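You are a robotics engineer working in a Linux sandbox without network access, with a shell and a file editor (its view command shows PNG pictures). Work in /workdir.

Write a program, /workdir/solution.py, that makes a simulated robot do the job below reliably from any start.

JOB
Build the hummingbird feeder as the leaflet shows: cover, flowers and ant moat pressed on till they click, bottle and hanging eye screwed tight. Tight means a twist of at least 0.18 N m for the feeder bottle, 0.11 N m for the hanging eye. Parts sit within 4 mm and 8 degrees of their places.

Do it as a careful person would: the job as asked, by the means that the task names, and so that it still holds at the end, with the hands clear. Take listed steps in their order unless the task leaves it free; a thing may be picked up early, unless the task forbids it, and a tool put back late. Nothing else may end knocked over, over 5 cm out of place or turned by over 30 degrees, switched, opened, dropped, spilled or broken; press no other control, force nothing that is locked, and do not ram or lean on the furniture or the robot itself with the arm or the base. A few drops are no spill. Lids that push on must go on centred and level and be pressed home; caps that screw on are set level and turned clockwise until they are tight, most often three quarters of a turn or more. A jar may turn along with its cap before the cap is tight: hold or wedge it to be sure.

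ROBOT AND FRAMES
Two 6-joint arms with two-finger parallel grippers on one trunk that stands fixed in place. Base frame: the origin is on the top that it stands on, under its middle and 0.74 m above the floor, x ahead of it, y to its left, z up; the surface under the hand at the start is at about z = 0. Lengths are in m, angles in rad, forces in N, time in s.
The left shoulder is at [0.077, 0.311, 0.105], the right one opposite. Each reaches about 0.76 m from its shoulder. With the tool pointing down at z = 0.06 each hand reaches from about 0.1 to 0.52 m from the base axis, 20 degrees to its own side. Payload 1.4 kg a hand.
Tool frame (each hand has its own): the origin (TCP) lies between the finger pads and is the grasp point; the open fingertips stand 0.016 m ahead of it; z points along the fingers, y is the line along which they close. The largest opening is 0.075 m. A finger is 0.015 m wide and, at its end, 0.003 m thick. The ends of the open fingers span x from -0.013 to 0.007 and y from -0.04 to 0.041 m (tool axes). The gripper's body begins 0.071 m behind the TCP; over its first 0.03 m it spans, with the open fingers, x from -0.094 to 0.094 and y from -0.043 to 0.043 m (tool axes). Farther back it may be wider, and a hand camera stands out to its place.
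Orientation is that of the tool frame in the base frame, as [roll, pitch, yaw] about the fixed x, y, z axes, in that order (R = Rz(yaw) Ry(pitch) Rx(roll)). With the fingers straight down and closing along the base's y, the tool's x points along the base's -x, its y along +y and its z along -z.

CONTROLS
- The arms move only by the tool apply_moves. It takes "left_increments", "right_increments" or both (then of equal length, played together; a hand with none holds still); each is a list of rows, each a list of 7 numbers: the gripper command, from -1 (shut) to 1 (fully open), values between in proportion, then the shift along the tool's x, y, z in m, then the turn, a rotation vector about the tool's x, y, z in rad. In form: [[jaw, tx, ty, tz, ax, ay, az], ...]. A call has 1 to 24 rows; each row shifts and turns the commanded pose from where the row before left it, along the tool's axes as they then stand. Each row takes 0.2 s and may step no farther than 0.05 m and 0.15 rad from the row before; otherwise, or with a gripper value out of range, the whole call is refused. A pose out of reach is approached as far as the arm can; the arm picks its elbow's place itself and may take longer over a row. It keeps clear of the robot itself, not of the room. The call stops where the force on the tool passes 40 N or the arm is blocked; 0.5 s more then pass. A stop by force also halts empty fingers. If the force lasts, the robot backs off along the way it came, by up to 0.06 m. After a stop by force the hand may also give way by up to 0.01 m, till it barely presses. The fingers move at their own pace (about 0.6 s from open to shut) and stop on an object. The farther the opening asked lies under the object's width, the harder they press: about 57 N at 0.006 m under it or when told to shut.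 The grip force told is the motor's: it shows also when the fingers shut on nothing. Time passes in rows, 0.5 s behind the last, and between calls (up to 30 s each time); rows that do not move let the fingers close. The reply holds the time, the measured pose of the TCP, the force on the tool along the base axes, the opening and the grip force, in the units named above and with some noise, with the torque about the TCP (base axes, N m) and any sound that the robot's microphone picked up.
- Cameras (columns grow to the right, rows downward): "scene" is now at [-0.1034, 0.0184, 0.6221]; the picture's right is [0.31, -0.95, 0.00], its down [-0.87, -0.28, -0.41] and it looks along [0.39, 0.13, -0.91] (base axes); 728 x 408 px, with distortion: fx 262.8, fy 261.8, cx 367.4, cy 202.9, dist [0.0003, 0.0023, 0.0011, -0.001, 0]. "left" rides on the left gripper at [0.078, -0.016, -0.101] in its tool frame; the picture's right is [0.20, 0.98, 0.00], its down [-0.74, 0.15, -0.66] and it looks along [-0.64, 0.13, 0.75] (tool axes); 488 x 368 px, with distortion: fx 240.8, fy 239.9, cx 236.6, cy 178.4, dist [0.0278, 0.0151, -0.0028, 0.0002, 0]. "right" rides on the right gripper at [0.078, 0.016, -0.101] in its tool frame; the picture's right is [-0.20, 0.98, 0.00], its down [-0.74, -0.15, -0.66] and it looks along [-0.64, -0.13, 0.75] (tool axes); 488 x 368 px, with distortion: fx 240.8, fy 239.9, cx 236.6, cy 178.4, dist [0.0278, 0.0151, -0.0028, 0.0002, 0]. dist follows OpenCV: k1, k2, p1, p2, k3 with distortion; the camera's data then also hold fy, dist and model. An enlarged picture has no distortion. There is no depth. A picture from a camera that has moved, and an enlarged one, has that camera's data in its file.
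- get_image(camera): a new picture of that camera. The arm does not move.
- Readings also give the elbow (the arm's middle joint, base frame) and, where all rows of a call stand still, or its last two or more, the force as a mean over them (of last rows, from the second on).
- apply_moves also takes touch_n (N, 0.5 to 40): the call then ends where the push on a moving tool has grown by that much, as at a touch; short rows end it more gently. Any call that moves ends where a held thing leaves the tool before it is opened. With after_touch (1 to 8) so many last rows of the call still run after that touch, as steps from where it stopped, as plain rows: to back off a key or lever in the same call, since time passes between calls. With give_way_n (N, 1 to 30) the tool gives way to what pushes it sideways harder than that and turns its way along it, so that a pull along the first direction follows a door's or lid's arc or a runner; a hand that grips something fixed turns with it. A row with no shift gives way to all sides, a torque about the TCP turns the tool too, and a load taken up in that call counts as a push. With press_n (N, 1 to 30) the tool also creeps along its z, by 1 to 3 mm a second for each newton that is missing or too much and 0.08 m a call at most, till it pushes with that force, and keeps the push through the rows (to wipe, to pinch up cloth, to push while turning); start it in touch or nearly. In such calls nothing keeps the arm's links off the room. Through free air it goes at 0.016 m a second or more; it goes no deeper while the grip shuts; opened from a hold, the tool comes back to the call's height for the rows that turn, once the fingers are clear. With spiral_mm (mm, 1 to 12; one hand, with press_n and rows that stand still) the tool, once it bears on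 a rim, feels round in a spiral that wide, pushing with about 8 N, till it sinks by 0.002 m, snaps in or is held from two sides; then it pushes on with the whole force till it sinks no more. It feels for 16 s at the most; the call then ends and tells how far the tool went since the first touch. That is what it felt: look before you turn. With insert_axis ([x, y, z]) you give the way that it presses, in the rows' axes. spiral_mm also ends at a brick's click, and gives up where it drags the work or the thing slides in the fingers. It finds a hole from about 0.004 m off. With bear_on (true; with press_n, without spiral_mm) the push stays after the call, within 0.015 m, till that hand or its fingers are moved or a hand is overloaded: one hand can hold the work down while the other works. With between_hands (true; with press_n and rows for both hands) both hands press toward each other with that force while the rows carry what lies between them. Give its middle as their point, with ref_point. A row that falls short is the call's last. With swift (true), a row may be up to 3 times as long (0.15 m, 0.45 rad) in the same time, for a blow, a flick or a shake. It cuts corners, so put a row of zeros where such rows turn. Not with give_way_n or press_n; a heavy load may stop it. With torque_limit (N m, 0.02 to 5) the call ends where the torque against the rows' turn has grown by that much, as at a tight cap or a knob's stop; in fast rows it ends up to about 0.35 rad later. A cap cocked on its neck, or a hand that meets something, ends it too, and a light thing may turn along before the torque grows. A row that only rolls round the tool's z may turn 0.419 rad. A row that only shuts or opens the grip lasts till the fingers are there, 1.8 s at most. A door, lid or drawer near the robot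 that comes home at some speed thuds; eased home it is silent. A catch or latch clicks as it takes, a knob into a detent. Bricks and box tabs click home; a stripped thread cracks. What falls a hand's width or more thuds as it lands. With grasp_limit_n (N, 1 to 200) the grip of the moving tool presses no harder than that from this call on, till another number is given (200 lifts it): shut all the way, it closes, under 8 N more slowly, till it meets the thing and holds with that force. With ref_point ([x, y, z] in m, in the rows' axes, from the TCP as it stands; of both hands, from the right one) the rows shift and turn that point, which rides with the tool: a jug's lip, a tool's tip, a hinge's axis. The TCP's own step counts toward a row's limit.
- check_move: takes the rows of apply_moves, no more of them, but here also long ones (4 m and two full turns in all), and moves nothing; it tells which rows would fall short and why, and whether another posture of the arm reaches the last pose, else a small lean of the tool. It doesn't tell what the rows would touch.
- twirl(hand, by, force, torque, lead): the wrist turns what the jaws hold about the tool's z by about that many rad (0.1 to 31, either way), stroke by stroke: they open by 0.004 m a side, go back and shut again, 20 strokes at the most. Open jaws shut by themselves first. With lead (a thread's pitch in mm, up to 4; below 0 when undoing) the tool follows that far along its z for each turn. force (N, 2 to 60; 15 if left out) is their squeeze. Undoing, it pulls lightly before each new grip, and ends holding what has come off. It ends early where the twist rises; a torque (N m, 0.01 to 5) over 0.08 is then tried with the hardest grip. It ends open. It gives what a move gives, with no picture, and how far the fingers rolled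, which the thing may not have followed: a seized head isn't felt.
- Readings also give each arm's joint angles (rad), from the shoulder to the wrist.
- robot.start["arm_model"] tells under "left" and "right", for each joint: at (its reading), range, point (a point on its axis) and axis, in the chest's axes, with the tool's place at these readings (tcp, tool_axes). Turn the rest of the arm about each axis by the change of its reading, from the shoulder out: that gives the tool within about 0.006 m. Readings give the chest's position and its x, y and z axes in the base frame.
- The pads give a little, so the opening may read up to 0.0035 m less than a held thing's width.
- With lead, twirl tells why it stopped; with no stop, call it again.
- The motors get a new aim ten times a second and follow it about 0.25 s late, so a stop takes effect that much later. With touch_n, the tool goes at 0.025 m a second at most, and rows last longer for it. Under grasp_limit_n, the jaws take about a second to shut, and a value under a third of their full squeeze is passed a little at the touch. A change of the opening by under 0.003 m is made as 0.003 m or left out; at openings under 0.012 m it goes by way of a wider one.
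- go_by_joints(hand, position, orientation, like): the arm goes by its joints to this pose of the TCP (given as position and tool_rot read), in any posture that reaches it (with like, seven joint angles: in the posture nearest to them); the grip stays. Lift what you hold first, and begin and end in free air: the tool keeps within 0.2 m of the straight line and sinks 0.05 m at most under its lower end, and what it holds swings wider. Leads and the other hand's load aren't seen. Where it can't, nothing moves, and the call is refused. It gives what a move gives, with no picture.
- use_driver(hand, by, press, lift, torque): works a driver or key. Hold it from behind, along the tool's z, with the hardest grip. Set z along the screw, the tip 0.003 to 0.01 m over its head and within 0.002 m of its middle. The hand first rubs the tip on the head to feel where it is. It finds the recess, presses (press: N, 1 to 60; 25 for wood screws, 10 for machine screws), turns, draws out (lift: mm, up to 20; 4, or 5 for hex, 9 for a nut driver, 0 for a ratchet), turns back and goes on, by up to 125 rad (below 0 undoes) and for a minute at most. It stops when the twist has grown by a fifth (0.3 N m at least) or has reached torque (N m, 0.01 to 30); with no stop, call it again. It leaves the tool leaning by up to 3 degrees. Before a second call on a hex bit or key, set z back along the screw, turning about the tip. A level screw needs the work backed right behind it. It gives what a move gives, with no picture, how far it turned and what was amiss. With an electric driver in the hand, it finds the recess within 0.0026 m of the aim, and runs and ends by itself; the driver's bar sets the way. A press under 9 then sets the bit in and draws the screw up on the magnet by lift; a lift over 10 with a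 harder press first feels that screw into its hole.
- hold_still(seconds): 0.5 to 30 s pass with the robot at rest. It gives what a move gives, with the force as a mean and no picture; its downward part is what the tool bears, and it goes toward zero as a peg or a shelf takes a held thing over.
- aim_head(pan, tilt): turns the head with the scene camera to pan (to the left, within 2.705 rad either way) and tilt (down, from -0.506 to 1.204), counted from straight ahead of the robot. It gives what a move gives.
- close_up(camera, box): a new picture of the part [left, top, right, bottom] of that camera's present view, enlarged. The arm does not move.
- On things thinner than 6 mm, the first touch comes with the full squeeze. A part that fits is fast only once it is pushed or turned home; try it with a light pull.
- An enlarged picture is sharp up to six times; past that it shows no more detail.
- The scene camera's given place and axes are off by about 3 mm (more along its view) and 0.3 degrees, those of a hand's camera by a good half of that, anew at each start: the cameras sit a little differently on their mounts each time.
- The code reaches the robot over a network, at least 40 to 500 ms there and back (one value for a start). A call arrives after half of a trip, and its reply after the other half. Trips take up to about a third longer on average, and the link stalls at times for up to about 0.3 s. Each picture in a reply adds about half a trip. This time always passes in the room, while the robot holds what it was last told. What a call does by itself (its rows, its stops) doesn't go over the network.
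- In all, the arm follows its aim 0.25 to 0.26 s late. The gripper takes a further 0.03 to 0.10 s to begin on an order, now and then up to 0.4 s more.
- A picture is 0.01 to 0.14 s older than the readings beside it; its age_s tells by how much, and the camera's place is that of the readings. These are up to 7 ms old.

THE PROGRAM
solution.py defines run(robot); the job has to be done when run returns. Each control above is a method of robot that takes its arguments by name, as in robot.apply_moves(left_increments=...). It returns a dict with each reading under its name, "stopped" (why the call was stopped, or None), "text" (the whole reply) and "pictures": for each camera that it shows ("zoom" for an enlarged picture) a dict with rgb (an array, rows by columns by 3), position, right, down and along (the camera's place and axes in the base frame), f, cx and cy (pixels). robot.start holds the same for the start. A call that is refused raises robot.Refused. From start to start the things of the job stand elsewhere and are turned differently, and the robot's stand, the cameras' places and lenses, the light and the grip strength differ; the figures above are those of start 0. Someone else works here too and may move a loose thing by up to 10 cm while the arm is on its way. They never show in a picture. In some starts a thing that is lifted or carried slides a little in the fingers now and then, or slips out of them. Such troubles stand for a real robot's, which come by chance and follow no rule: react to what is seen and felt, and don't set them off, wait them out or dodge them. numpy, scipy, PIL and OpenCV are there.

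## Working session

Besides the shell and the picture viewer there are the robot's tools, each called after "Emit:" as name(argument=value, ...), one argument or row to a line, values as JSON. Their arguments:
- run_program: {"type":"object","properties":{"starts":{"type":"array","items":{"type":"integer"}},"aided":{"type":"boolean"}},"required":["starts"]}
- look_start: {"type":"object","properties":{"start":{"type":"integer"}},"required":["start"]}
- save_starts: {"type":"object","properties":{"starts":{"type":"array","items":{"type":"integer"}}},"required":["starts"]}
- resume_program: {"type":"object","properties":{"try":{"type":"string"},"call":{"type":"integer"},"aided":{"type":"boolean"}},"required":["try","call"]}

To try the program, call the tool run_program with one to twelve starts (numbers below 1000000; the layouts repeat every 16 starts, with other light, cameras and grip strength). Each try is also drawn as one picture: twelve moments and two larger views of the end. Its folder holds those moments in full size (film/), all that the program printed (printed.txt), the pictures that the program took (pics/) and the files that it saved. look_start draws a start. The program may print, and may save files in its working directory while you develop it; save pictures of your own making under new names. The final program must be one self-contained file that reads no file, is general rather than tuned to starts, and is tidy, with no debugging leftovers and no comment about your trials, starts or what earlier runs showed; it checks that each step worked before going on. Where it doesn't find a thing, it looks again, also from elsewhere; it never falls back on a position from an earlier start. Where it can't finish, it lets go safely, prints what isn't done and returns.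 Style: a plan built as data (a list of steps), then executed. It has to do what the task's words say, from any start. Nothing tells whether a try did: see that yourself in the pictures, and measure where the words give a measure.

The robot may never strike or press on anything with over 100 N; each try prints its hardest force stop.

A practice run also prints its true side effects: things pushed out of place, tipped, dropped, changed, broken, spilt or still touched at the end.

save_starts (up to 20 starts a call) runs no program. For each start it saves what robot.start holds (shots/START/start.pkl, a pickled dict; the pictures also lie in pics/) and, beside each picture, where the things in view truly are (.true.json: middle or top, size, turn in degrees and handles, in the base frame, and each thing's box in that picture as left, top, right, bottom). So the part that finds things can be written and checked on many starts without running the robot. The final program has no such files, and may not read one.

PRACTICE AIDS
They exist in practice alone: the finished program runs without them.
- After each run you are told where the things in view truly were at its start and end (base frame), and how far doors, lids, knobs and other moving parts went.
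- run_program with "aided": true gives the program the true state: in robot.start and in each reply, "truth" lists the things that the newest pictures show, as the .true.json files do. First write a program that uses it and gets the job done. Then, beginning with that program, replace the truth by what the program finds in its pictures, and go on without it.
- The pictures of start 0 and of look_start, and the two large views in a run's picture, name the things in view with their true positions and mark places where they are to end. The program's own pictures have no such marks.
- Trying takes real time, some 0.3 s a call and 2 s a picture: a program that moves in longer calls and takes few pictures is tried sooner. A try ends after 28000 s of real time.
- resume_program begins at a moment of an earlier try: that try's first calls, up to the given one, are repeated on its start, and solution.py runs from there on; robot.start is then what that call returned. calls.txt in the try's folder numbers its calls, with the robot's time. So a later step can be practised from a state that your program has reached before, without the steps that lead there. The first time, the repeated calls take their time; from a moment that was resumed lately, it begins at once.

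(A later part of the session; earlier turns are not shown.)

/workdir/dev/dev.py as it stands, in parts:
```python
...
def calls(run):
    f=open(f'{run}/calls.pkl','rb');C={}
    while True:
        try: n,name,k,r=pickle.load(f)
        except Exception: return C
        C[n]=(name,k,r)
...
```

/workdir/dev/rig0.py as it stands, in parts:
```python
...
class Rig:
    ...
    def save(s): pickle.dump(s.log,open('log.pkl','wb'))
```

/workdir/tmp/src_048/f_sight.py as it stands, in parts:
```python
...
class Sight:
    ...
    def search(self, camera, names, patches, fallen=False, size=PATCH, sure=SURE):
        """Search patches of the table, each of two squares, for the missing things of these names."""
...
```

Emit:
run_program(
  starts=[300,301,302,303,304,305,306,307,308,309,310,311],
)

```text
start 300: the program ran to its end; ended at 1875 s after 1219 calls; force stops 0; side effects: none; picture: runs/048_start300/film.png
truly, at the start (base frame, m): float valve middle [0.118, 0.009, 0.009], turned -56.0 degrees; perch middle [0.336, 0.007, 0.005], turned -137.0 degrees; perch middle [0.364, -0.073, 0.005], turned -162.0 degrees; perch middle [0.412, -0.162, 0.005], turned -158.0 degrees; perch middle [0.323, -0.28, 0.005], turned -168.0 degrees; sealing ring middle [0.399, 0.315, 0.023], turned -92.0 degrees; feeder cover middle [0.222, -0.136, 0.014], turned -76.0 degrees; flower port middle [0.33, 0.46, 0.016], turned -92.0 degrees; flower port middle [0.327, 0.405, 0.016], turned -92.0 degrees; flower port middle [0.325, 0.35, 0.016], turned -92.0 degrees; flower port middle [0.323, 0.295, 0.016], turned -92.0 degrees; feeder bottle middle [0.403, 0.43, 0.059], turned -92.0 degrees; ant moat middle [0.237, -0.289, 0.017], turned -89.0 degrees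; hanging eye middle [0.401, 0.375, 0.026], turned -92.0 degrees; parts board middle [0.372, 0.383, 0.011], turned -92.0 degrees; feeder dish middle [0.288, 0.15, 0.02], turned -90.0 degrees
truly, at the end (base frame, m): perch middle [0.367, 0.15, 0.023], turned 0.0 degrees; perch middle [0.209, 0.15, 0.023], turned 180.0 degrees; perch middle [0.288, 0.229, 0.023], turned 90.0 degrees; perch middle [0.287, 0.071, 0.023], turned -90.0 degrees; sealing ring middle [0.287, 0.15, 0.04], turned -60.0 degrees; feeder cover middle [0.288, 0.15, 0.042], turned 0.0 degrees; flower port middle [0.318, 0.18, 0.04], turned -165.0 degrees; flower port middle [0.258, 0.12, 0.04], turned 15.0 degrees; flower port middle [0.258, 0.18, 0.04], turned -75.0 degrees; flower port middle [0.318, 0.12, 0.04], turned 165.0 degrees; feeder bottle middle [0.288, 0.15, 0.097], turned 79.0 degrees; ant moat middle [0.288, 0.15, 0.157], turned 35.0 degrees; hanging eye middle [0.288, 0.15, 0.186], turned 150.0 degrees
The feeder is built.

start 301: the program ran to its end; ended at 1554 s after 1105 calls; force stops 0; side effects: none; picture: runs/048_start301/film.png
truly, at the start (base frame, m): float valve middle [0.077, 0.116, 0.009], turned -52.0 degrees; perch middle [0.347, -0.002, 0.005], turned 175.0 degrees; perch middle [0.412, -0.094, 0.005], turned 149.0 degrees; perch middle [0.435, -0.197, 0.005], turned 156.0 degrees; perch middle [0.365, -0.208, 0.005], turned -159.0 degrees; sealing ring middle [0.312, 0.323, 0.023], turned -101.0 degrees; feeder cover middle [0.227, -0.145, 0.014], turned -69.0 degrees; flower port middle [0.245, 0.368, 0.016], turned -101.0 degrees; flower port middle [0.234, 0.314, 0.016], turned -101.0 degrees; feeder bottle middle [0.334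, 0.435, 0.059], turned -101.0 degrees; ant moat middle [0.264, -0.318, 0.017], turned -63.0 degrees; hanging eye middle [0.323, 0.381, 0.026], turned -101.0 degrees; leaflet middle [0.533, 0.17, 0.133], turned -96.0 degrees; parts board middle [0.295, 0.394, 0.011], turned -101.0 degrees; feeder dish middle [0.288, 0.15, 0.02], turned -90.0 degrees
truly, at the end (base frame, m): perch middle [0.367, 0.15, 0.023], turned 0.0 degrees; perch middle [0.288, 0.229, 0.023], turned 90.0 degrees; perch middle [0.209, 0.15, 0.023], turned 180.0 degrees; perch middle [0.288, 0.071, 0.023], turned -90.0 degrees; sealing ring middle [0.287, 0.151, 0.04], turned -59.0 degrees; feeder cover middle [0.288, 0.15, 0.042], turned 2.0 degrees; flower port middle [0.319, 0.121, 0.04], turned 107.0 degrees; flower port middle [0.259, 0.12, 0.04], turned 17.0 degrees; flower port middle [0.317, 0.181, 0.04], turned 17.0 degrees; flower port middle [0.258, 0.179, 0.04], turned -73.0 degrees; feeder bottle middle [0.288, 0.15, 0.097], turned 51.0 degrees; ant moat middle [0.288, 0.15, 0.157], turned 72.0 degrees; hanging eye middle [0.288, 0.15, 0.186], turned 147.0 degrees
The feeder is built.

start 302: the program ran to its end; ended at 1314 s after 1042 calls; force stops 0; side effects: none; picture: runs/048_start302/film.png
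truly, at the start (base frame, m): float valve middle [0.097, 0.092, 0.009], turned -97.0 degrees; perch middle [0.292, 0.004, 0.005], turned 149.0 degrees; perch middle [0.283, -0.094, 0.005], turned 153.0 degrees; perch middle [0.377, -0.171, 0.005], turned -153.0 degrees; perch middle [0.45, -0.233, 0.005], turned 152.0 degrees; sealing ring middle [0.298, 0.342, 0.023], turned -68.0 degrees; feeder cover middle [0.142, -0.132, 0.014], turned -100.0 degrees; flower port middle [0.176, 0.446, 0.016], turned -68.0 degrees; flower port middle [0.217, 0.344, 0.016], turned -68.0 degrees; flower port middle [0.237, 0.293, 0.016], turned -68.0 degrees; ant moat middle [0.287, -0.314, 0.017], turned -112.0 degrees; hanging eye middle [0.276, 0.398, 0.026], turned -68.0 degrees; feeder dish middle [0.288, 0.15, 0.02], turned -90.0 degrees; parts board middle [0.245, 0.394, 0.011], turned -68.0 degrees; leaflet middle [0.521, 0.115, 0.133], turned -88.0 degrees
truly, at the end (base frame, m): perch middle [0.288, 0.229, 0.023], turned 90.0 degrees; perch middle [0.367, 0.15, 0.023], turned 0.0 degrees; perch middle [0.288, 0.071, 0.023], turned -90.0 degrees; perch middle [0.209, 0.151, 0.023], turned 180.0 degrees; feeder cover middle [0.288, 0.15, 0.042], turned -88.0 degrees; flower port middle [0.257, 0.179, 0.04], turned 107.0 degrees; flower port middle [0.26, 0.119, 0.04], turned -163.0 degrees; flower port middle [0.317, 0.181, 0.04], turned 17.0 degrees; flower port middle [0.319, 0.122, 0.04], turned -133.0 degrees; feeder bottle middle [0.288, 0.15, 0.097], turned 104.0 degrees; ant moat middle [0.288, 0.15, 0.157], turned 12.0 degrees; hanging eye middle [0.288, 0.15, 0.186], turned 147.0 degrees; parts board middle [0.245, 0.393, 0.011], turned -68.0 degrees
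The feeder is built.

start 303: the program ran to its end; ended at 1746 s after 1150 calls; force stops 0; side effects: none; picture: runs/048_start303/film.png
truly, at the start (base frame, m): float valve middle [0.194, 0.198, 0.009], turned -113.0 degrees; perch middle [0.334, 0.039, 0.005], turned 142.0 degrees; perch middle [0.243, 0.095, 0.005], turned 130.0 degrees; perch middle [0.187, -0.105, 0.005], turned 144.0 degrees; perch middle [0.233, -0.192, 0.005], turned 107.0 degrees; sealing ring middle [0.528, 0.358, 0.023], turned -130.0 degrees; feeder cover middle [0.161, 0.023, 0.014], turned -135.0 degrees; flower port middle [0.561, 0.516, 0.016], turned -130.0 degrees; flower port middle [0.526, 0.473, 0.016], turned -130.0 degrees; flower port middle [0.491, 0.431, 0.016], turned -130.0 degrees; flower port middle [0.455, 0.389, 0.016], turned -130.0 degrees; feeder bottle middle [0.601, 0.446, 0.059], turned -130.0 degrees; ant moat middle [0.083, -0.084, 0.017], turned -96.0 degrees; hanging eye middle [0.566, 0.404, 0.026], turned -130.0 degrees; feeder dish middle [0.38, 0.185, 0.02], turned -135.0 degrees; parts board middle [0.548, 0.429, 0.011], turned -130.0 degrees
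truly, at the end (base frame, m): perch middle [0.324, 0.242, 0.023], turned 135.0 degrees; perch middle [0.436, 0.242, 0.023], turned 45.0 degrees; perch middle [0.436, 0.13, 0.023], turned -45.0 degrees; perch middle [0.325, 0.13, 0.023], turned -135.0 degrees; sealing ring middle [0.38, 0.186, 0.04], turned 174.0 degrees; feeder cover middle [0.38, 0.186, 0.042], turned -45.0 degrees; flower port middle [0.338, 0.186, 0.04], turned -150.0 degrees; flower port middle [0.422, 0.186, 0.04], turned -90.0 degrees; flower port middle [0.38, 0.144, 0.04], turned 60.0 degrees; flower port middle [0.38, 0.228, 0.04], turned 120.0 degrees; feeder bottle middle [0.38, 0.186, 0.097], turned 67.0 degrees; ant moat middle [0.38, 0.186, 0.157], turned -22.0 degrees; hanging eye middle [0.38, 0.186, 0.186], turned 162.0 degrees; leaflet middle [0.511, -0.002, 0.133], turned -132.0 degrees
The feeder is built.

start 304: the program ran to its end; ended at 1569 s after 1152 calls; force stops 0; side effects: none; picture: runs/048_start304/film.png
truly, at the start (base frame, m): float valve middle [0.293, 0.004, 0.009], turned -90.0 degrees; perch middle [0.4, -0.011, 0.005], turned 173.0 degrees; perch middle [0.342, -0.076, 0.005], turned 175.0 degrees; perch middle [0.416, -0.151, 0.005], turned -162.0 degrees; perch middle [0.321, -0.217, 0.005], turned 159.0 degrees; sealing ring middle [0.371, 0.363, 0.023], turned -96.0 degrees; feeder cover middle [0.187, -0.142, 0.014], turned -113.0 degrees; flower port middle [0.312, 0.512, 0.016], turned -96.0 degrees; flower port middle [0.306, 0.457, 0.016], turned -96.0 degrees; flower port middle [0.3, 0.403, 0.016], turned -96.0 degrees; flower port middle [0.294, 0.348, 0.016], turned -96.0 degrees; feeder bottle middle [0.384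, 0.477, 0.059], turned -96.0 degrees; ant moat middle [0.287, -0.311, 0.017], turned -99.0 degrees; hanging eye middle [0.378, 0.422, 0.026], turned -96.0 degrees; parts board middle [0.349, 0.433, 0.011], turned -96.0 degrees; feeder dish middle [0.288, 0.15, 0.02], turned -90.0 degrees
truly, at the end (base frame, m): perch middle [0.367, 0.15, 0.023], turned 0.0 degrees; perch middle [0.209, 0.151, 0.023], turned 180.0 degrees; perch middle [0.288, 0.071, 0.023], turned -90.0 degrees; perch middle [0.288, 0.229, 0.023], turned 90.0 degrees; sealing ring middle [0.287, 0.15, 0.04], turned -65.0 degrees; feeder cover middle [0.288, 0.15, 0.042], turned -89.0 degrees; flower port middle [0.258, 0.179, 0.04], turned 106.0 degrees; flower port middle [0.259, 0.12, 0.04], turned -164.0 degrees; flower port middle [0.318, 0.121, 0.04], turned -74.0 degrees; flower port middle [0.317, 0.18, 0.04], turned 16.0 degrees; feeder bottle middle [0.288, 0.15, 0.097], turned 61.0 degrees; ant moat middle [0.288, 0.15, 0.157], turned 22.0 degrees; hanging eye middle [0.288, 0.15, 0.186], turned 145.0 degrees
The feeder is built.

start 305: the program ran to its end; ended at 1712 s after 1057 calls; force stops 0; side effects: none; picture: runs/048_start305/film.png
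truly, at the start (base frame, m): float valve middle [0.146, 0.224, 0.009], turned -91.0 degrees; perch middle [0.218, 0.104, 0.005], turned -164.0 degrees; perch middle [0.296, -0.05, 0.005], turned 167.0 degrees; perch middle [0.433, 0.039, 0.005], turned 149.0 degrees; perch middle [0.332, -0.174, 0.005], turned 170.0 degrees; feeder cover middle [0.152, -0.047, 0.014], turned -66.0 degrees; flower port middle [0.225, 0.605, 0.016], turned -91.0 degrees; flower port middle [0.224, 0.55, 0.016], turned -91.0 degrees; flower port middle [0.223, 0.495, 0.016], turned -91.0 degrees; feeder bottle middle [0.3, 0.576, 0.059], turned -91.0 degrees; ant moat middle [0.184, -0.195, 0.017], turned -102.0 degrees; leaflet middle [0.543, 0.352, 0.133], turned -93.0 degrees; feeder dish middle [0.288, 0.25, 0.02], turned -90.0 degrees; parts board middle [0.269, 0.529, 0.011], turned -91.0 degrees
truly, at the end (base frame, m): perch middle [0.367, 0.25, 0.023], turned 0.0 degrees; perch middle [0.21, 0.251, 0.023], turned 180.0 degrees; perch middle [0.288, 0.329, 0.023], turned 90.0 degrees; perch middle [0.288, 0.172, 0.023], turned -90.0 degrees; feeder cover middle [0.288, 0.25, 0.042], turned -1.0 degrees; flower port middle [0.318, 0.22, 0.04], turned 104.0 degrees; flower port middle [0.258, 0.221, 0.04], turned -165.0 degrees; flower port middle [0.259, 0.28, 0.04], turned 104.0 degrees; flower port middle [0.318, 0.28, 0.04], turned -46.0 degrees; feeder bottle middle [0.288, 0.25, 0.097], turned 84.0 degrees; ant moat middle [0.288, 0.25, 0.157], turned -69.0 degrees; hanging eye middle [0.288, 0.25, 0.186], turned 161.0 degrees; parts board middle [0.268, 0.528, 0.011], turned -91.0 degrees
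The feeder is built.

start 306: the program ran to its end; ended at 1508 s after 1070 calls; force stops 0; side effects: none; picture: runs/048_start306/film.png
truly, at the start (base frame, m): float valve middle [0.133, 0.013, 0.009], turned -113.0 degrees; perch middle [0.298, 0.009, 0.005], turned 179.0 degrees; perch middle [0.36, -0.103, 0.005], turned -165.0 degrees; perch middle [0.306, -0.181, 0.005], turned -167.0 degrees; perch middle [0.496, -0.162, 0.005], turned -180.0 degrees; sealing ring middle [0.271, 0.393, 0.023], turned -77.0 degrees; feeder cover middle [0.169, -0.135, 0.014], turned -86.0 degrees; flower port middle [0.166, 0.514, 0.016], turned -77.0 degrees; flower port middle [0.178, 0.46, 0.016], turned -77.0 degrees; flower port middle [0.203, 0.353, 0.016], turned -77.0 degrees; feeder bottle middle [0.245, 0.504, 0.059], turned -77.0 degrees; ant moat middle [0.237, -0.29, 0.017], turned -74.0 degrees; feeder dish middle [0.288, 0.15, 0.02], turned -90.0 degrees; parts board middle [0.226, 0.451, 0.011], turned -77.0 degrees; leaflet middle [0.569, 0.097, 0.133], turned -84.0 degrees
truly, at the end (base frame, m): perch middle [0.367, 0.15, 0.023], turned 0.0 degrees; perch middle [0.209, 0.15, 0.023], turned 180.0 degrees; perch middle [0.288, 0.071, 0.023], turned -90.0 degrees; perch middle [0.288, 0.229, 0.023], turned 90.0 degrees; feeder cover middle [0.288, 0.15, 0.042], turned -90.0 degrees; flower port middle [0.258, 0.18, 0.04], turned 105.0 degrees; flower port middle [0.258, 0.12, 0.04], turned -166.0 degrees; flower port middle [0.318, 0.12, 0.04], turned -75.0 degrees; flower port middle [0.318, 0.18, 0.04], turned 15.0 degrees; feeder bottle middle [0.288, 0.15, 0.097], turned 50.0 degrees; ant moat middle [0.288,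 0.15, 0.157], turned 50.0 degrees; hanging eye middle [0.288, 0.15, 0.186], turned 149.0 degrees; parts board middle [0.226, 0.451, 0.011], turned -77.0 degrees
The feeder is built.

start 307: the program ran to its end; ended at 1641 s after 1215 calls; force stops 0; side effects: none; picture: runs/048_start307/film.png
truly, at the start (base frame, m): float valve middle [0.174, -0.024, 0.009], turned -91.0 degrees; perch middle [0.285, -0.018, 0.005], turned 172.0 degrees; perch middle [0.426, -0.033, 0.005], turned -159.0 degrees; perch middle [0.321, -0.116, 0.005], turned 180.0 degrees; perch middle [0.364, -0.256, 0.005], turned -171.0 degrees; sealing ring middle [0.265, 0.335, 0.023], turned -78.0 degrees; feeder cover middle [0.171, -0.151, 0.014], turned -100.0 degrees; flower port middle [0.185, 0.351, 0.016], turned -78.0 degrees; flower port middle [0.196, 0.297, 0.016], turned -78.0 degrees; feeder bottle middle [0.242, 0.447, 0.059], turned -78.0 degrees; ant moat middle [0.237, -0.309, 0.017], turned -66.0 degrees; hanging eye middle [0.253, 0.393, 0.026], turned -78.0 degrees; parts board middle [0.222, 0.394, 0.011], turned -78.0 degrees; feeder dish middle [0.288, 0.15, 0.02], turned -90.0 degrees; leaflet middle [0.554, 0.248, 0.133], turned -89.0 degrees
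truly, at the end (base frame, m): perch middle [0.367, 0.15, 0.023], turned 0.0 degrees; perch middle [0.289, 0.229, 0.023], turned 90.0 degrees; perch middle [0.209, 0.15, 0.023], turned 180.0 degrees; perch middle [0.288, 0.071, 0.023], turned -90.0 degrees; sealing ring middle [0.287, 0.15, 0.04], turned -62.0 degrees; feeder cover middle [0.288, 0.15, 0.042], turned -90.0 degrees; flower port middle [0.318, 0.12, 0.04], turned 105.0 degrees; flower port middle [0.258, 0.121, 0.04], turned 15.0 degrees; flower port middle [0.318, 0.18, 0.04], turned 15.0 degrees; flower port middle [0.259, 0.18, 0.04], turned 165.0 degrees; feeder bottle middle [0.288, 0.15, 0.097], turned 71.0 degrees; ant moat middle [0.288, 0.15, 0.157], turned 62.0 degrees; hanging eye middle [0.288, 0.15, 0.186], turned 151.0 degrees; parts board middle [0.223, 0.395, 0.011], turned -78.0 degrees
The feeder is built.

start 308: the program ran to its end; ended at 1690 s after 1194 calls; force stops 0; side effects: none; picture: runs/048_start308/film.png
truly, at the start (base frame, m): float valve middle [0.287, 0.006, 0.009], turned -102.0 degrees; perch middle [0.379, -0.011, 0.005], turned 172.0 degrees; perch middle [0.358, -0.088, 0.005], turned 154.0 degrees; perch middle [0.482, -0.181, 0.005], turned 170.0 degrees; perch middle [0.331, -0.297, 0.005], turned 172.0 degrees; sealing ring middle [0.412, 0.378, 0.023], turned -85.0 degrees; feeder cover middle [0.181, -0.151, 0.014], turned -80.0 degrees; flower port middle [0.324, 0.512, 0.016], turned -85.0 degrees; flower port middle [0.329, 0.458, 0.016], turned -85.0 degrees; flower port middle [0.334, 0.403, 0.016], turned -85.0 degrees; flower port middle [0.339, 0.348, 0.016], turned -85.0 degrees; feeder bottle middle [0.401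, 0.492, 0.059], turned -85.0 degrees; ant moat middle [0.235, -0.291, 0.017], turned -114.0 degrees; hanging eye middle [0.406, 0.437, 0.026], turned -85.0 degrees; parts board middle [0.375, 0.442, 0.011], turned -85.0 degrees; feeder dish middle [0.288, 0.15, 0.02], turned -90.0 degrees
truly, at the end (base frame, m): perch middle [0.367, 0.15, 0.023], turned 0.0 degrees; perch middle [0.289, 0.229, 0.023], turned 90.0 degrees; perch middle [0.288, 0.071, 0.023], turned -90.0 degrees; perch middle [0.21, 0.15, 0.023], turned 180.0 degrees; feeder cover middle [0.288, 0.15, 0.042], turned -88.0 degrees; flower port middle [0.317, 0.181, 0.04], turned -163.0 degrees; flower port middle [0.26, 0.119, 0.04], turned -163.0 degrees; flower port middle [0.258, 0.179, 0.04], turned -73.0 degrees; flower port middle [0.319, 0.121, 0.04], turned -133.0 degrees; feeder bottle middle [0.288, 0.15, 0.097], turned 87.0 degrees; ant moat middle [0.288, 0.15, 0.157], turned 18.0 degrees; hanging eye middle [0.288, 0.15, 0.186], turned 156.0 degrees; leaflet middle [0.529, 0.077, 0.133], turned -86.0 degrees
The feeder is built.

start 309: the program ran to its end; ended at 2027 s after 1146 calls; force stops 0; side effects: none; picture: runs/048_start309/film.png
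truly, at the start (base frame, m): float valve middle [0.158, -0.006, 0.009], turned -92.0 degrees; perch middle [0.324, -0.003, 0.005], turned -150.0 degrees; perch middle [0.452, -0.111, 0.005], turned -150.0 degrees; perch middle [0.32, -0.156, 0.005], turned 162.0 degrees; perch middle [0.454, -0.261, 0.005], turned 161.0 degrees; sealing ring middle [0.395, 0.32, 0.023], turned -93.0 degrees; feeder cover middle [0.196, -0.148, 0.014], turned -75.0 degrees; flower port middle [0.327, 0.465, 0.016], turned -93.0 degrees; flower port middle [0.324, 0.411, 0.016], turned -93.0 degrees; flower port middle [0.322, 0.356, 0.016], turned -93.0 degrees; flower port middle [0.319, 0.301, 0.016], turned -93.0 degrees; feeder bottle middle [0.401, 0.434, 0.059], turned -93.0 degrees; ant moat middle [0.232, -0.309, 0.017], turned -98.0 degrees; hanging eye middle [0.398, 0.38, 0.026], turned -93.0 degrees; parts board middle [0.368, 0.388, 0.011], turned -93.0 degrees; feeder dish middle [0.288, 0.15, 0.02], turned -90.0 degrees
truly, at the end (base frame, m): perch middle [0.367, 0.15, 0.023], turned 0.0 degrees; perch middle [0.288, 0.071, 0.023], turned -90.0 degrees; perch middle [0.209, 0.15, 0.023], turned 180.0 degrees; perch middle [0.289, 0.229, 0.023], turned 90.0 degrees; sealing ring middle [0.287, 0.15, 0.04], turned -56.0 degrees; feeder cover middle [0.288, 0.15, 0.042], turned 2.0 degrees; flower port middle [0.257, 0.179, 0.04], turned 107.0 degrees; flower port middle [0.259, 0.119, 0.04], turned 17.0 degrees; flower port middle [0.317, 0.181, 0.04], turned 17.0 degrees; flower port middle [0.319, 0.121, 0.04], turned -73.0 degrees; feeder bottle middle [0.288, 0.15, 0.097], turned 96.0 degrees; ant moat middle [0.288, 0.15, 0.157], turned 26.0 degrees;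 hanging eye middle [0.288, 0.15, 0.186], turned 151.0 degrees
The feeder is built.

start 310: the program ran to its end; ended at 1658 s after 1106 calls; force stops 0; side effects: none; picture: runs/048_start310/film.png
truly, at the start (base frame, m): float valve middle [0.152, 0.062, 0.009], turned -68.0 degrees; perch middle [0.34, -0.036, 0.005], turned -156.0 degrees; perch middle [0.326, -0.109, 0.005], turned -178.0 degrees; perch middle [0.388, -0.189, 0.005], turned -153.0 degrees; perch middle [0.357, -0.267, 0.005], turned 156.0 degrees; sealing ring middle [0.322, 0.374, 0.023], turned -60.0 degrees; feeder cover middle [0.18, -0.143, 0.014], turned -108.0 degrees; flower port middle [0.186, 0.46, 0.016], turned -60.0 degrees; flower port middle [0.241, 0.365, 0.016], turned -60.0 degrees; flower port middle [0.268, 0.317, 0.016], turned -60.0 degrees; feeder bottle middle [0.264, 0.474, 0.059], turned -60.0 degrees; ant moat middle [0.275, -0.319, 0.017], turned -122.0 degrees; hanging eye middle [0.292, 0.426, 0.026], turned -60.0 degrees; leaflet middle [0.534, 0.157, 0.133], turned -87.0 degrees; feeder dish middle [0.288, 0.15, 0.02], turned -90.0 degrees; parts board middle [0.262, 0.417, 0.011], turned -60.0 degrees
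truly, at the end (base frame, m): perch middle [0.367, 0.149, 0.023], turned 0.0 degrees; perch middle [0.209, 0.151, 0.023], turned 180.0 degrees; perch middle [0.288, 0.071, 0.023], turned -90.0 degrees; perch middle [0.288, 0.229, 0.023], turned 90.0 degrees; sealing ring middle [0.288, 0.151, 0.04], turned -61.0 degrees; feeder cover middle [0.288, 0.15, 0.042], turned -91.0 degrees; flower port middle [0.318, 0.179, 0.04], turned -165.0 degrees; flower port middle [0.258, 0.121, 0.04], turned 15.0 degrees; flower port middle [0.259, 0.18, 0.04], turned -75.0 degrees; flower port middle [0.317, 0.12, 0.04], turned -76.0 degrees; feeder bottle middle [0.288, 0.15, 0.097], turned 72.0 degrees; ant moat middle [0.288, 0.15, 0.157], turned 6.0 degrees; hanging eye middle [0.288, 0.15, 0.186], turned 143.0 degrees; parts board middle [0.263, 0.418, 0.011], turned -60.0 degrees
The feeder is built.

start 311: the program ran to its end; ended at 1763 s after 1226 calls; force stops 0; side effects: none; picture: runs/048_start311/film.png
truly, at the start (base frame, m): float valve middle [0.084, 0.066, 0.009], turned -103.0 degrees; perch middle [0.357, -0.022, 0.005], turned -173.0 degrees; perch middle [0.222, 0.009, 0.005], turned 172.0 degrees; perch middle [0.352, -0.131, 0.005], turned 163.0 degrees; perch middle [0.472, -0.145, 0.005], turned -166.0 degrees; sealing ring middle [0.291, 0.348, 0.023], turned -105.0 degrees; feeder cover middle [0.195, -0.13, 0.014], turned -101.0 degrees; flower port middle [0.255, 0.504, 0.016], turned -105.0 degrees; flower port middle [0.241, 0.451, 0.016], turned -105.0 degrees; flower port middle [0.227, 0.398, 0.016], turned -105.0 degrees; flower port middle [0.212, 0.345, 0.016], turned -105.0 degrees; feeder bottle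 middle [0.32, 0.458, 0.059], turned -105.0 degrees; ant moat middle [0.218, -0.27, 0.017], turned -85.0 degrees; hanging eye middle [0.306, 0.405, 0.026], turned -105.0 degrees; parts board middle [0.279, 0.42, 0.011], turned -105.0 degrees; feeder dish middle [0.288, 0.15, 0.02], turned -90.0 degrees
truly, at the end (base frame, m): perch middle [0.288, 0.072, 0.023], turned -90.0 degrees; perch middle [0.367, 0.151, 0.023], turned 0.0 degrees; perch middle [0.209, 0.15, 0.023], turned 180.0 degrees; perch middle [0.288, 0.229, 0.023], turned 90.0 degrees; sealing ring middle [0.288, 0.151, 0.04], turned -58.0 degrees; feeder cover middle [0.288, 0.15, 0.042], turned -88.0 degrees; flower port middle [0.257, 0.179, 0.04], turned 107.0 degrees; flower port middle [0.259, 0.12, 0.04], turned 17.0 degrees; flower port middle [0.319, 0.122, 0.04], turned -73.0 degrees; flower port middle [0.317, 0.181, 0.04], turned 17.0 degrees; feeder bottle middle [0.288, 0.15, 0.097], turned 61.0 degrees; ant moat middle [0.288, 0.15, 0.157], turned -100.0 degrees; hanging eye middle [0.288, 0.15, 0.186], turned 141.0 degrees; parts board middle [0.278, 0.42, 0.011], turned -105.0 degrees
The feeder is built.
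```

```bash
cd /workdir && cmp solution.py tmp/solution_048.py && echo same && wc -l solution.py && ls runs | grep 048 && ls runs/048_start300 && head -30 runs/048_start300/calls.txt | cut -c1-300
```

```text
same
2422 solution.py
048_start300
048_start301
048_start302
048_start303
048_start304
048_start305
048_start306
048_start307
048_start308
048_start309
048_start310
048_start311
calls.txt
film
film.png
pics
printed.txt
solution.py
1 2.7 s apply_moves
2 5.6 s apply_moves
3 5.9 s close_up
4 6.9 s close_up
5 7.7 s close_up
6 8.2 s close_up
7 9.4 s close_up
8 11.8 s close_up
9 12.7 s close_up
10 13.3 s close_up
11 16.1 s close_up
12 18.1 s close_up
13 18.6 s close_up
14 20.6 s close_up
15 21.7 s close_up
16 22.6 s close_up
17 23.3 s close_up
18 29.6 s apply_moves
19 31.2 s apply_moves
20 34.3 s apply_moves
21 35.7 s aim_head
22 36.0 s close_up
23 36.4 s close_up
24 37.0 s close_up
25 37.5 s close_up
26 38.6 s close_up
27 39.4 s close_up
28 40.3 s close_up
29 41.7 s close_up
30 43.2 s close_up
```

```bash
cd /workdir && for d in runs/048_start*/; do echo "$d calls=$(wc -l < $d/calls.txt)"; cat $d/printed.txt | head -20; done; ls runs/048_start300/film
```

```text
runs/048_start300/ calls=1219
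The feeder is built.
runs/048_start301/ calls=1105
The feeder is built.
runs/048_start302/ calls=1042
The feeder is built.
runs/048_start303/ calls=1150
The feeder is built.
runs/048_start304/ calls=1152
The feeder is built.
runs/048_start305/ calls=1057
The feeder is built.
runs/048_start306/ calls=1070
The feeder is built.
runs/048_start307/ calls=1215
The feeder is built.
runs/048_start308/ calls=1194
The feeder is built.
runs/048_start309/ calls=1146
The feeder is built.
runs/048_start310/ calls=1106
The feeder is built.
runs/048_start311/ calls=1226
The feeder is built.
00_0s.png
01_50s.png
02_108s.png
03_178s.png
04_284s.png
05_452s.png
06_626s.png
07_818s.png
08_1008s.png
09_1239s.png
10_1526s.png
11_1875s.png
```

```bash
cd /workdir && cat runs/048_start30*/calls.txt runs/048_start31*/calls.txt | awk '{$1="";$2="";$3="";print}' | cut -c1-90 | sed 's/[0-9.]\+/N/g' | sort | uniq -c | sort -rn | head -30; python3 - <<'E'
from PIL import Image
import glob, numpy as np
ims=[]
for d in sorted(glob.glob('runs/048_start*')):
    f=sorted(glob.glob(d+'/film/*.png'))
    a=Image.open(f[0]).convert('RGB'); b=Image.open(f[-1]).convert('RGB')
    print(d,a.size,f[-1])
    ims.append(Image.blend(a,b,0.5))
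w,h=ims[0].size
s=min(1,640/w)
W,H=int(w*s),int(h*s)
for k in range(2):
    out=Image.new('RGB',(W*3,H*2))
    for i,im in enumerate(ims[6*k:6*k+6]):
        out.paste(im.resize((W,H)),((i%3)*W,(i//3)*H))
    out.save(f'tmp/blend048_{k}.png')
E
```

```text
   8116    apply_moves
   5549    close_up
     17    aim_head
runs/048_start300 (640, 400) runs/048_start300/film/11_1875s.png
runs/048_start301 (640, 400) runs/048_start301/film/11_1554s.png
runs/048_start302 (640, 400) runs/048_start302/film/11_1314s.png
runs/048_start303 (640, 400) runs/048_start303/film/11_1746s.png
runs/048_start304 (640, 400) runs/048_start304/film/11_1569s.png
runs/048_start305 (640, 400) runs/048_start305/film/11_1712s.png
runs/048_start306 (640, 400) runs/048_start306/film/11_1508s.png
runs/048_start307 (640, 400) runs/048_start307/film/11_1641s.png
runs/048_start308 (640, 400) runs/048_start308/film/11_1690s.png
runs/048_start309 (640, 400) runs/048_start309/film/11_2027s.png
runs/048_start310 (640, 400) runs/048_start310/film/11_1658s.png
runs/048_start311 (640, 400) runs/048_start311/film/11_1763s.png
```

View /workdir/tmp/blend048_0.png

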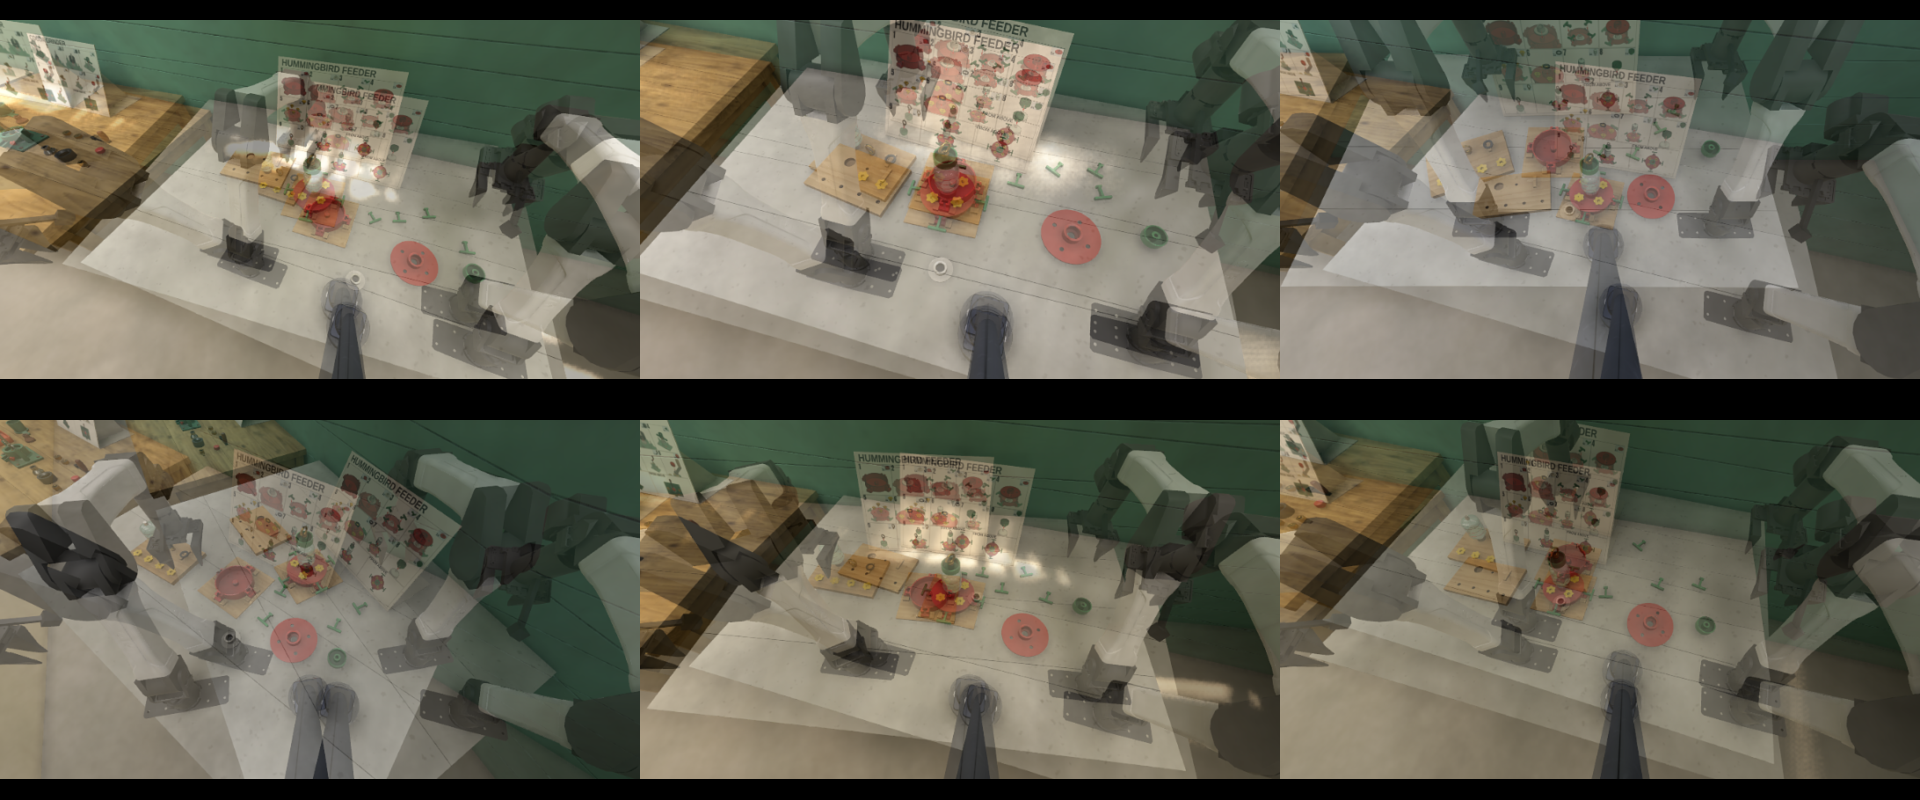

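View /workdir/tmp/blend048_1.png

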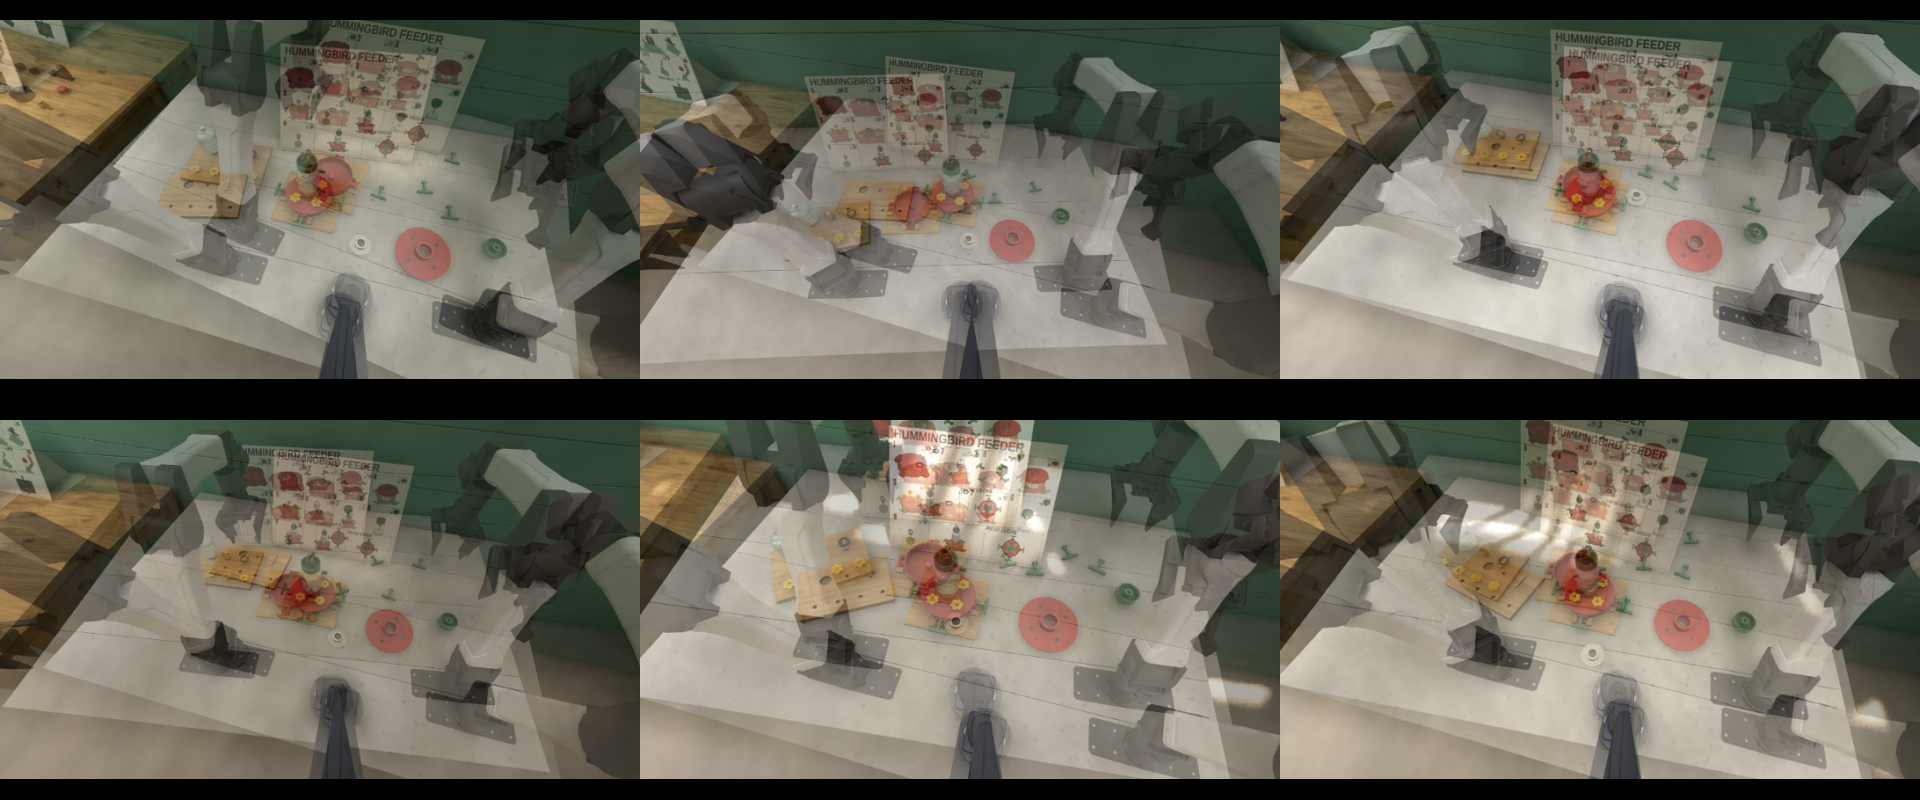

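```bash
cd /workdir && grep -H aim_head runs/048_start*/calls.txt; python3 - <<'E'
from PIL import Image
import glob, re
ims=[]
for d in sorted(glob.glob('runs/048_start*')):
    t=max(float(l.split()[1]) for l in open(d+'/calls.txt') if 'aim_head' in l) if any('aim_head' in l for l in open(d+'/calls.txt')) else 0
    f=sorted(glob.glob(d+'/film/*.png'))
    first=[x for x in f if int(re.search(r'_(\d+)s',x.split('/')[-1]).group(1))>t+1][0]
    print(d,t,first.split('/')[-1],f[-1].split('/')[-1])
    ims.append(Image.blend(Image.open(first).convert('RGB'),Image.open(f[-1]).convert('RGB'),0.5))
W,H=640,400
for k in range(2):
    out=Image.new('RGB',(W*3,H*2))
    for i,im in enumerate(ims[6*k:6*k+6]):
        out.paste(im,((i%3)*W,(i//3)*H))
    out.save(f'tmp/blend048b_{k}.png')
E
```

```text
runs/048_start300/calls.txt:21 35.7 s aim_head
runs/048_start300/calls.txt:149 263.9 s aim_head
runs/048_start301/calls.txt:21 31.1 s aim_head
runs/048_start302/calls.txt:21 26.2 s aim_head
runs/048_start303/calls.txt:20 28.9 s aim_head
runs/048_start303/calls.txt:695 1044.4 s aim_head
runs/048_start304/calls.txt:20 28.8 s aim_head
runs/048_start305/calls.txt:21 32.1 s aim_head
runs/048_start305/calls.txt:140 255.0 s aim_head
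runs/048_start306/calls.txt:21 27.8 s aim_head
runs/048_start307/calls.txt:20 25.9 s aim_head
runs/048_start308/calls.txt:20 29.3 s aim_head
runs/048_start308/calls.txt:596 821.0 s aim_head
runs/048_start309/calls.txt:21 36.5 s aim_head
runs/048_start310/calls.txt:21 30.8 s aim_head
runs/048_start311/calls.txt:21 35.5 s aim_head
runs/048_start311/calls.txt:194 313.0 s aim_head
runs/048_start300 263.9 04_284s.png 11_1875s.png
runs/048_start301 31.1 01_45s.png 11_1554s.png
runs/048_start302 26.2 01_38s.png 11_1314s.png
runs/048_start303 1044.4 09_1163s.png 11_1746s.png
runs/048_start304 28.8 01_46s.png 11_1569s.png
runs/048_start305 255.0 05_395s.png 11_1712s.png
runs/048_start306 27.8 01_47s.png 11_1508s.png
runs/048_start307 25.9 01_51s.png 11_1641s.png
runs/048_start308 821.0 08_919s.png 11_1690s.png
runs/048_start309 36.5 01_51s.png 11_2027s.png
runs/048_start310 30.8 01_49s.png 11_1658s.png
runs/048_start311 313.0 05_428s.png 11_1763s.png
```

```bash
cd /workdir && python3 - <<'E'
from PIL import Image
import glob, re
ims=[]
for d in sorted(glob.glob('runs/048_start*')):
    f=sorted(glob.glob(d+'/film/*.png'))
    ims.append(Image.blend(Image.open(f[1]).convert('RGB'),Image.open(f[-1]).convert('RGB'),0.5))
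W,H=640,400
for k in range(2):
    out=Image.new('RGB',(W*3,H*2))
    for i,im in enumerate(ims[6*k:6*k+6]):
        out.paste(im,((i%3)*W,(i//3)*H))
    out.save(f'tmp/blend048c_{k}.png')
E
grep -n "aim_head" -B14 -A14 solution.py | sed -n 1,120p
```

```text
1506-        back, moves = inv(self.scene.pose), grid(0.2, 6 * MM)
1507-        for T in (nearest @ spin(angle * DEG) for angle in range(-20, 21, 2)):
1508-            scores = picture.scores(LEAFLET, back @ T, moves @ back[:3, :3].T, 6 * MM)
1509-            if scores.max() > max(SURE, self.leaflet_score):
1510-                self.leaflet_score = scores.max()
1511-                self.backdrop[0] = LEAFLET_PLANES @ inv(pose(moves[scores.argmax()]) @ T)
1512-
1513-    def survey(self, after_fall=False):
1514-        """Check every loose thing with the scene camera and search for those that are missing: at
1515-        last in close views, which are better exposed where the sun falls."""
1516-        unchecked = [thing for thing in self.things if thing.found and not thing.parent]
1517-        for count, (swings, pan, tilt) in enumerate(LOOKOUTS + LOOKOUTS[:1]):
1518-            for arm, swing in sorted(zip(self.arms, swings), key=lambda item: abs(item[0].hand.pose[1, 3])):
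1519-                self.park(arm, swing)
1520:            self.robot.aim_head(pan=pan, tilt=tilt)
1521-            self.snap(self.scene, np.array(PATCHES))
1522-            while unchecked:
1523-                thing = unchecked.pop()
1524-                thing.found = self.look(self.scene, thing) or thing.fitted
1525-            if count < len(LOOKOUTS):
1526-                for fallen in (False, True) if after_fall else (False,):
1527-                    self.search(self.scene, KINDS, PATCHES, fallen, sure=SURER)
1528-            else:
1529-                near = [middle for middle in SMALL_PATCHES if self.ground(None, middle, 2 * PATCH)]
1530-                self.search(self.scene, KINDS, near, size=PATCH / 2, sure=(SURE + SURER) / 2)
1531-            self.find_backdrop()
1532-            if not self.missing():
1533-                return
1534-
```

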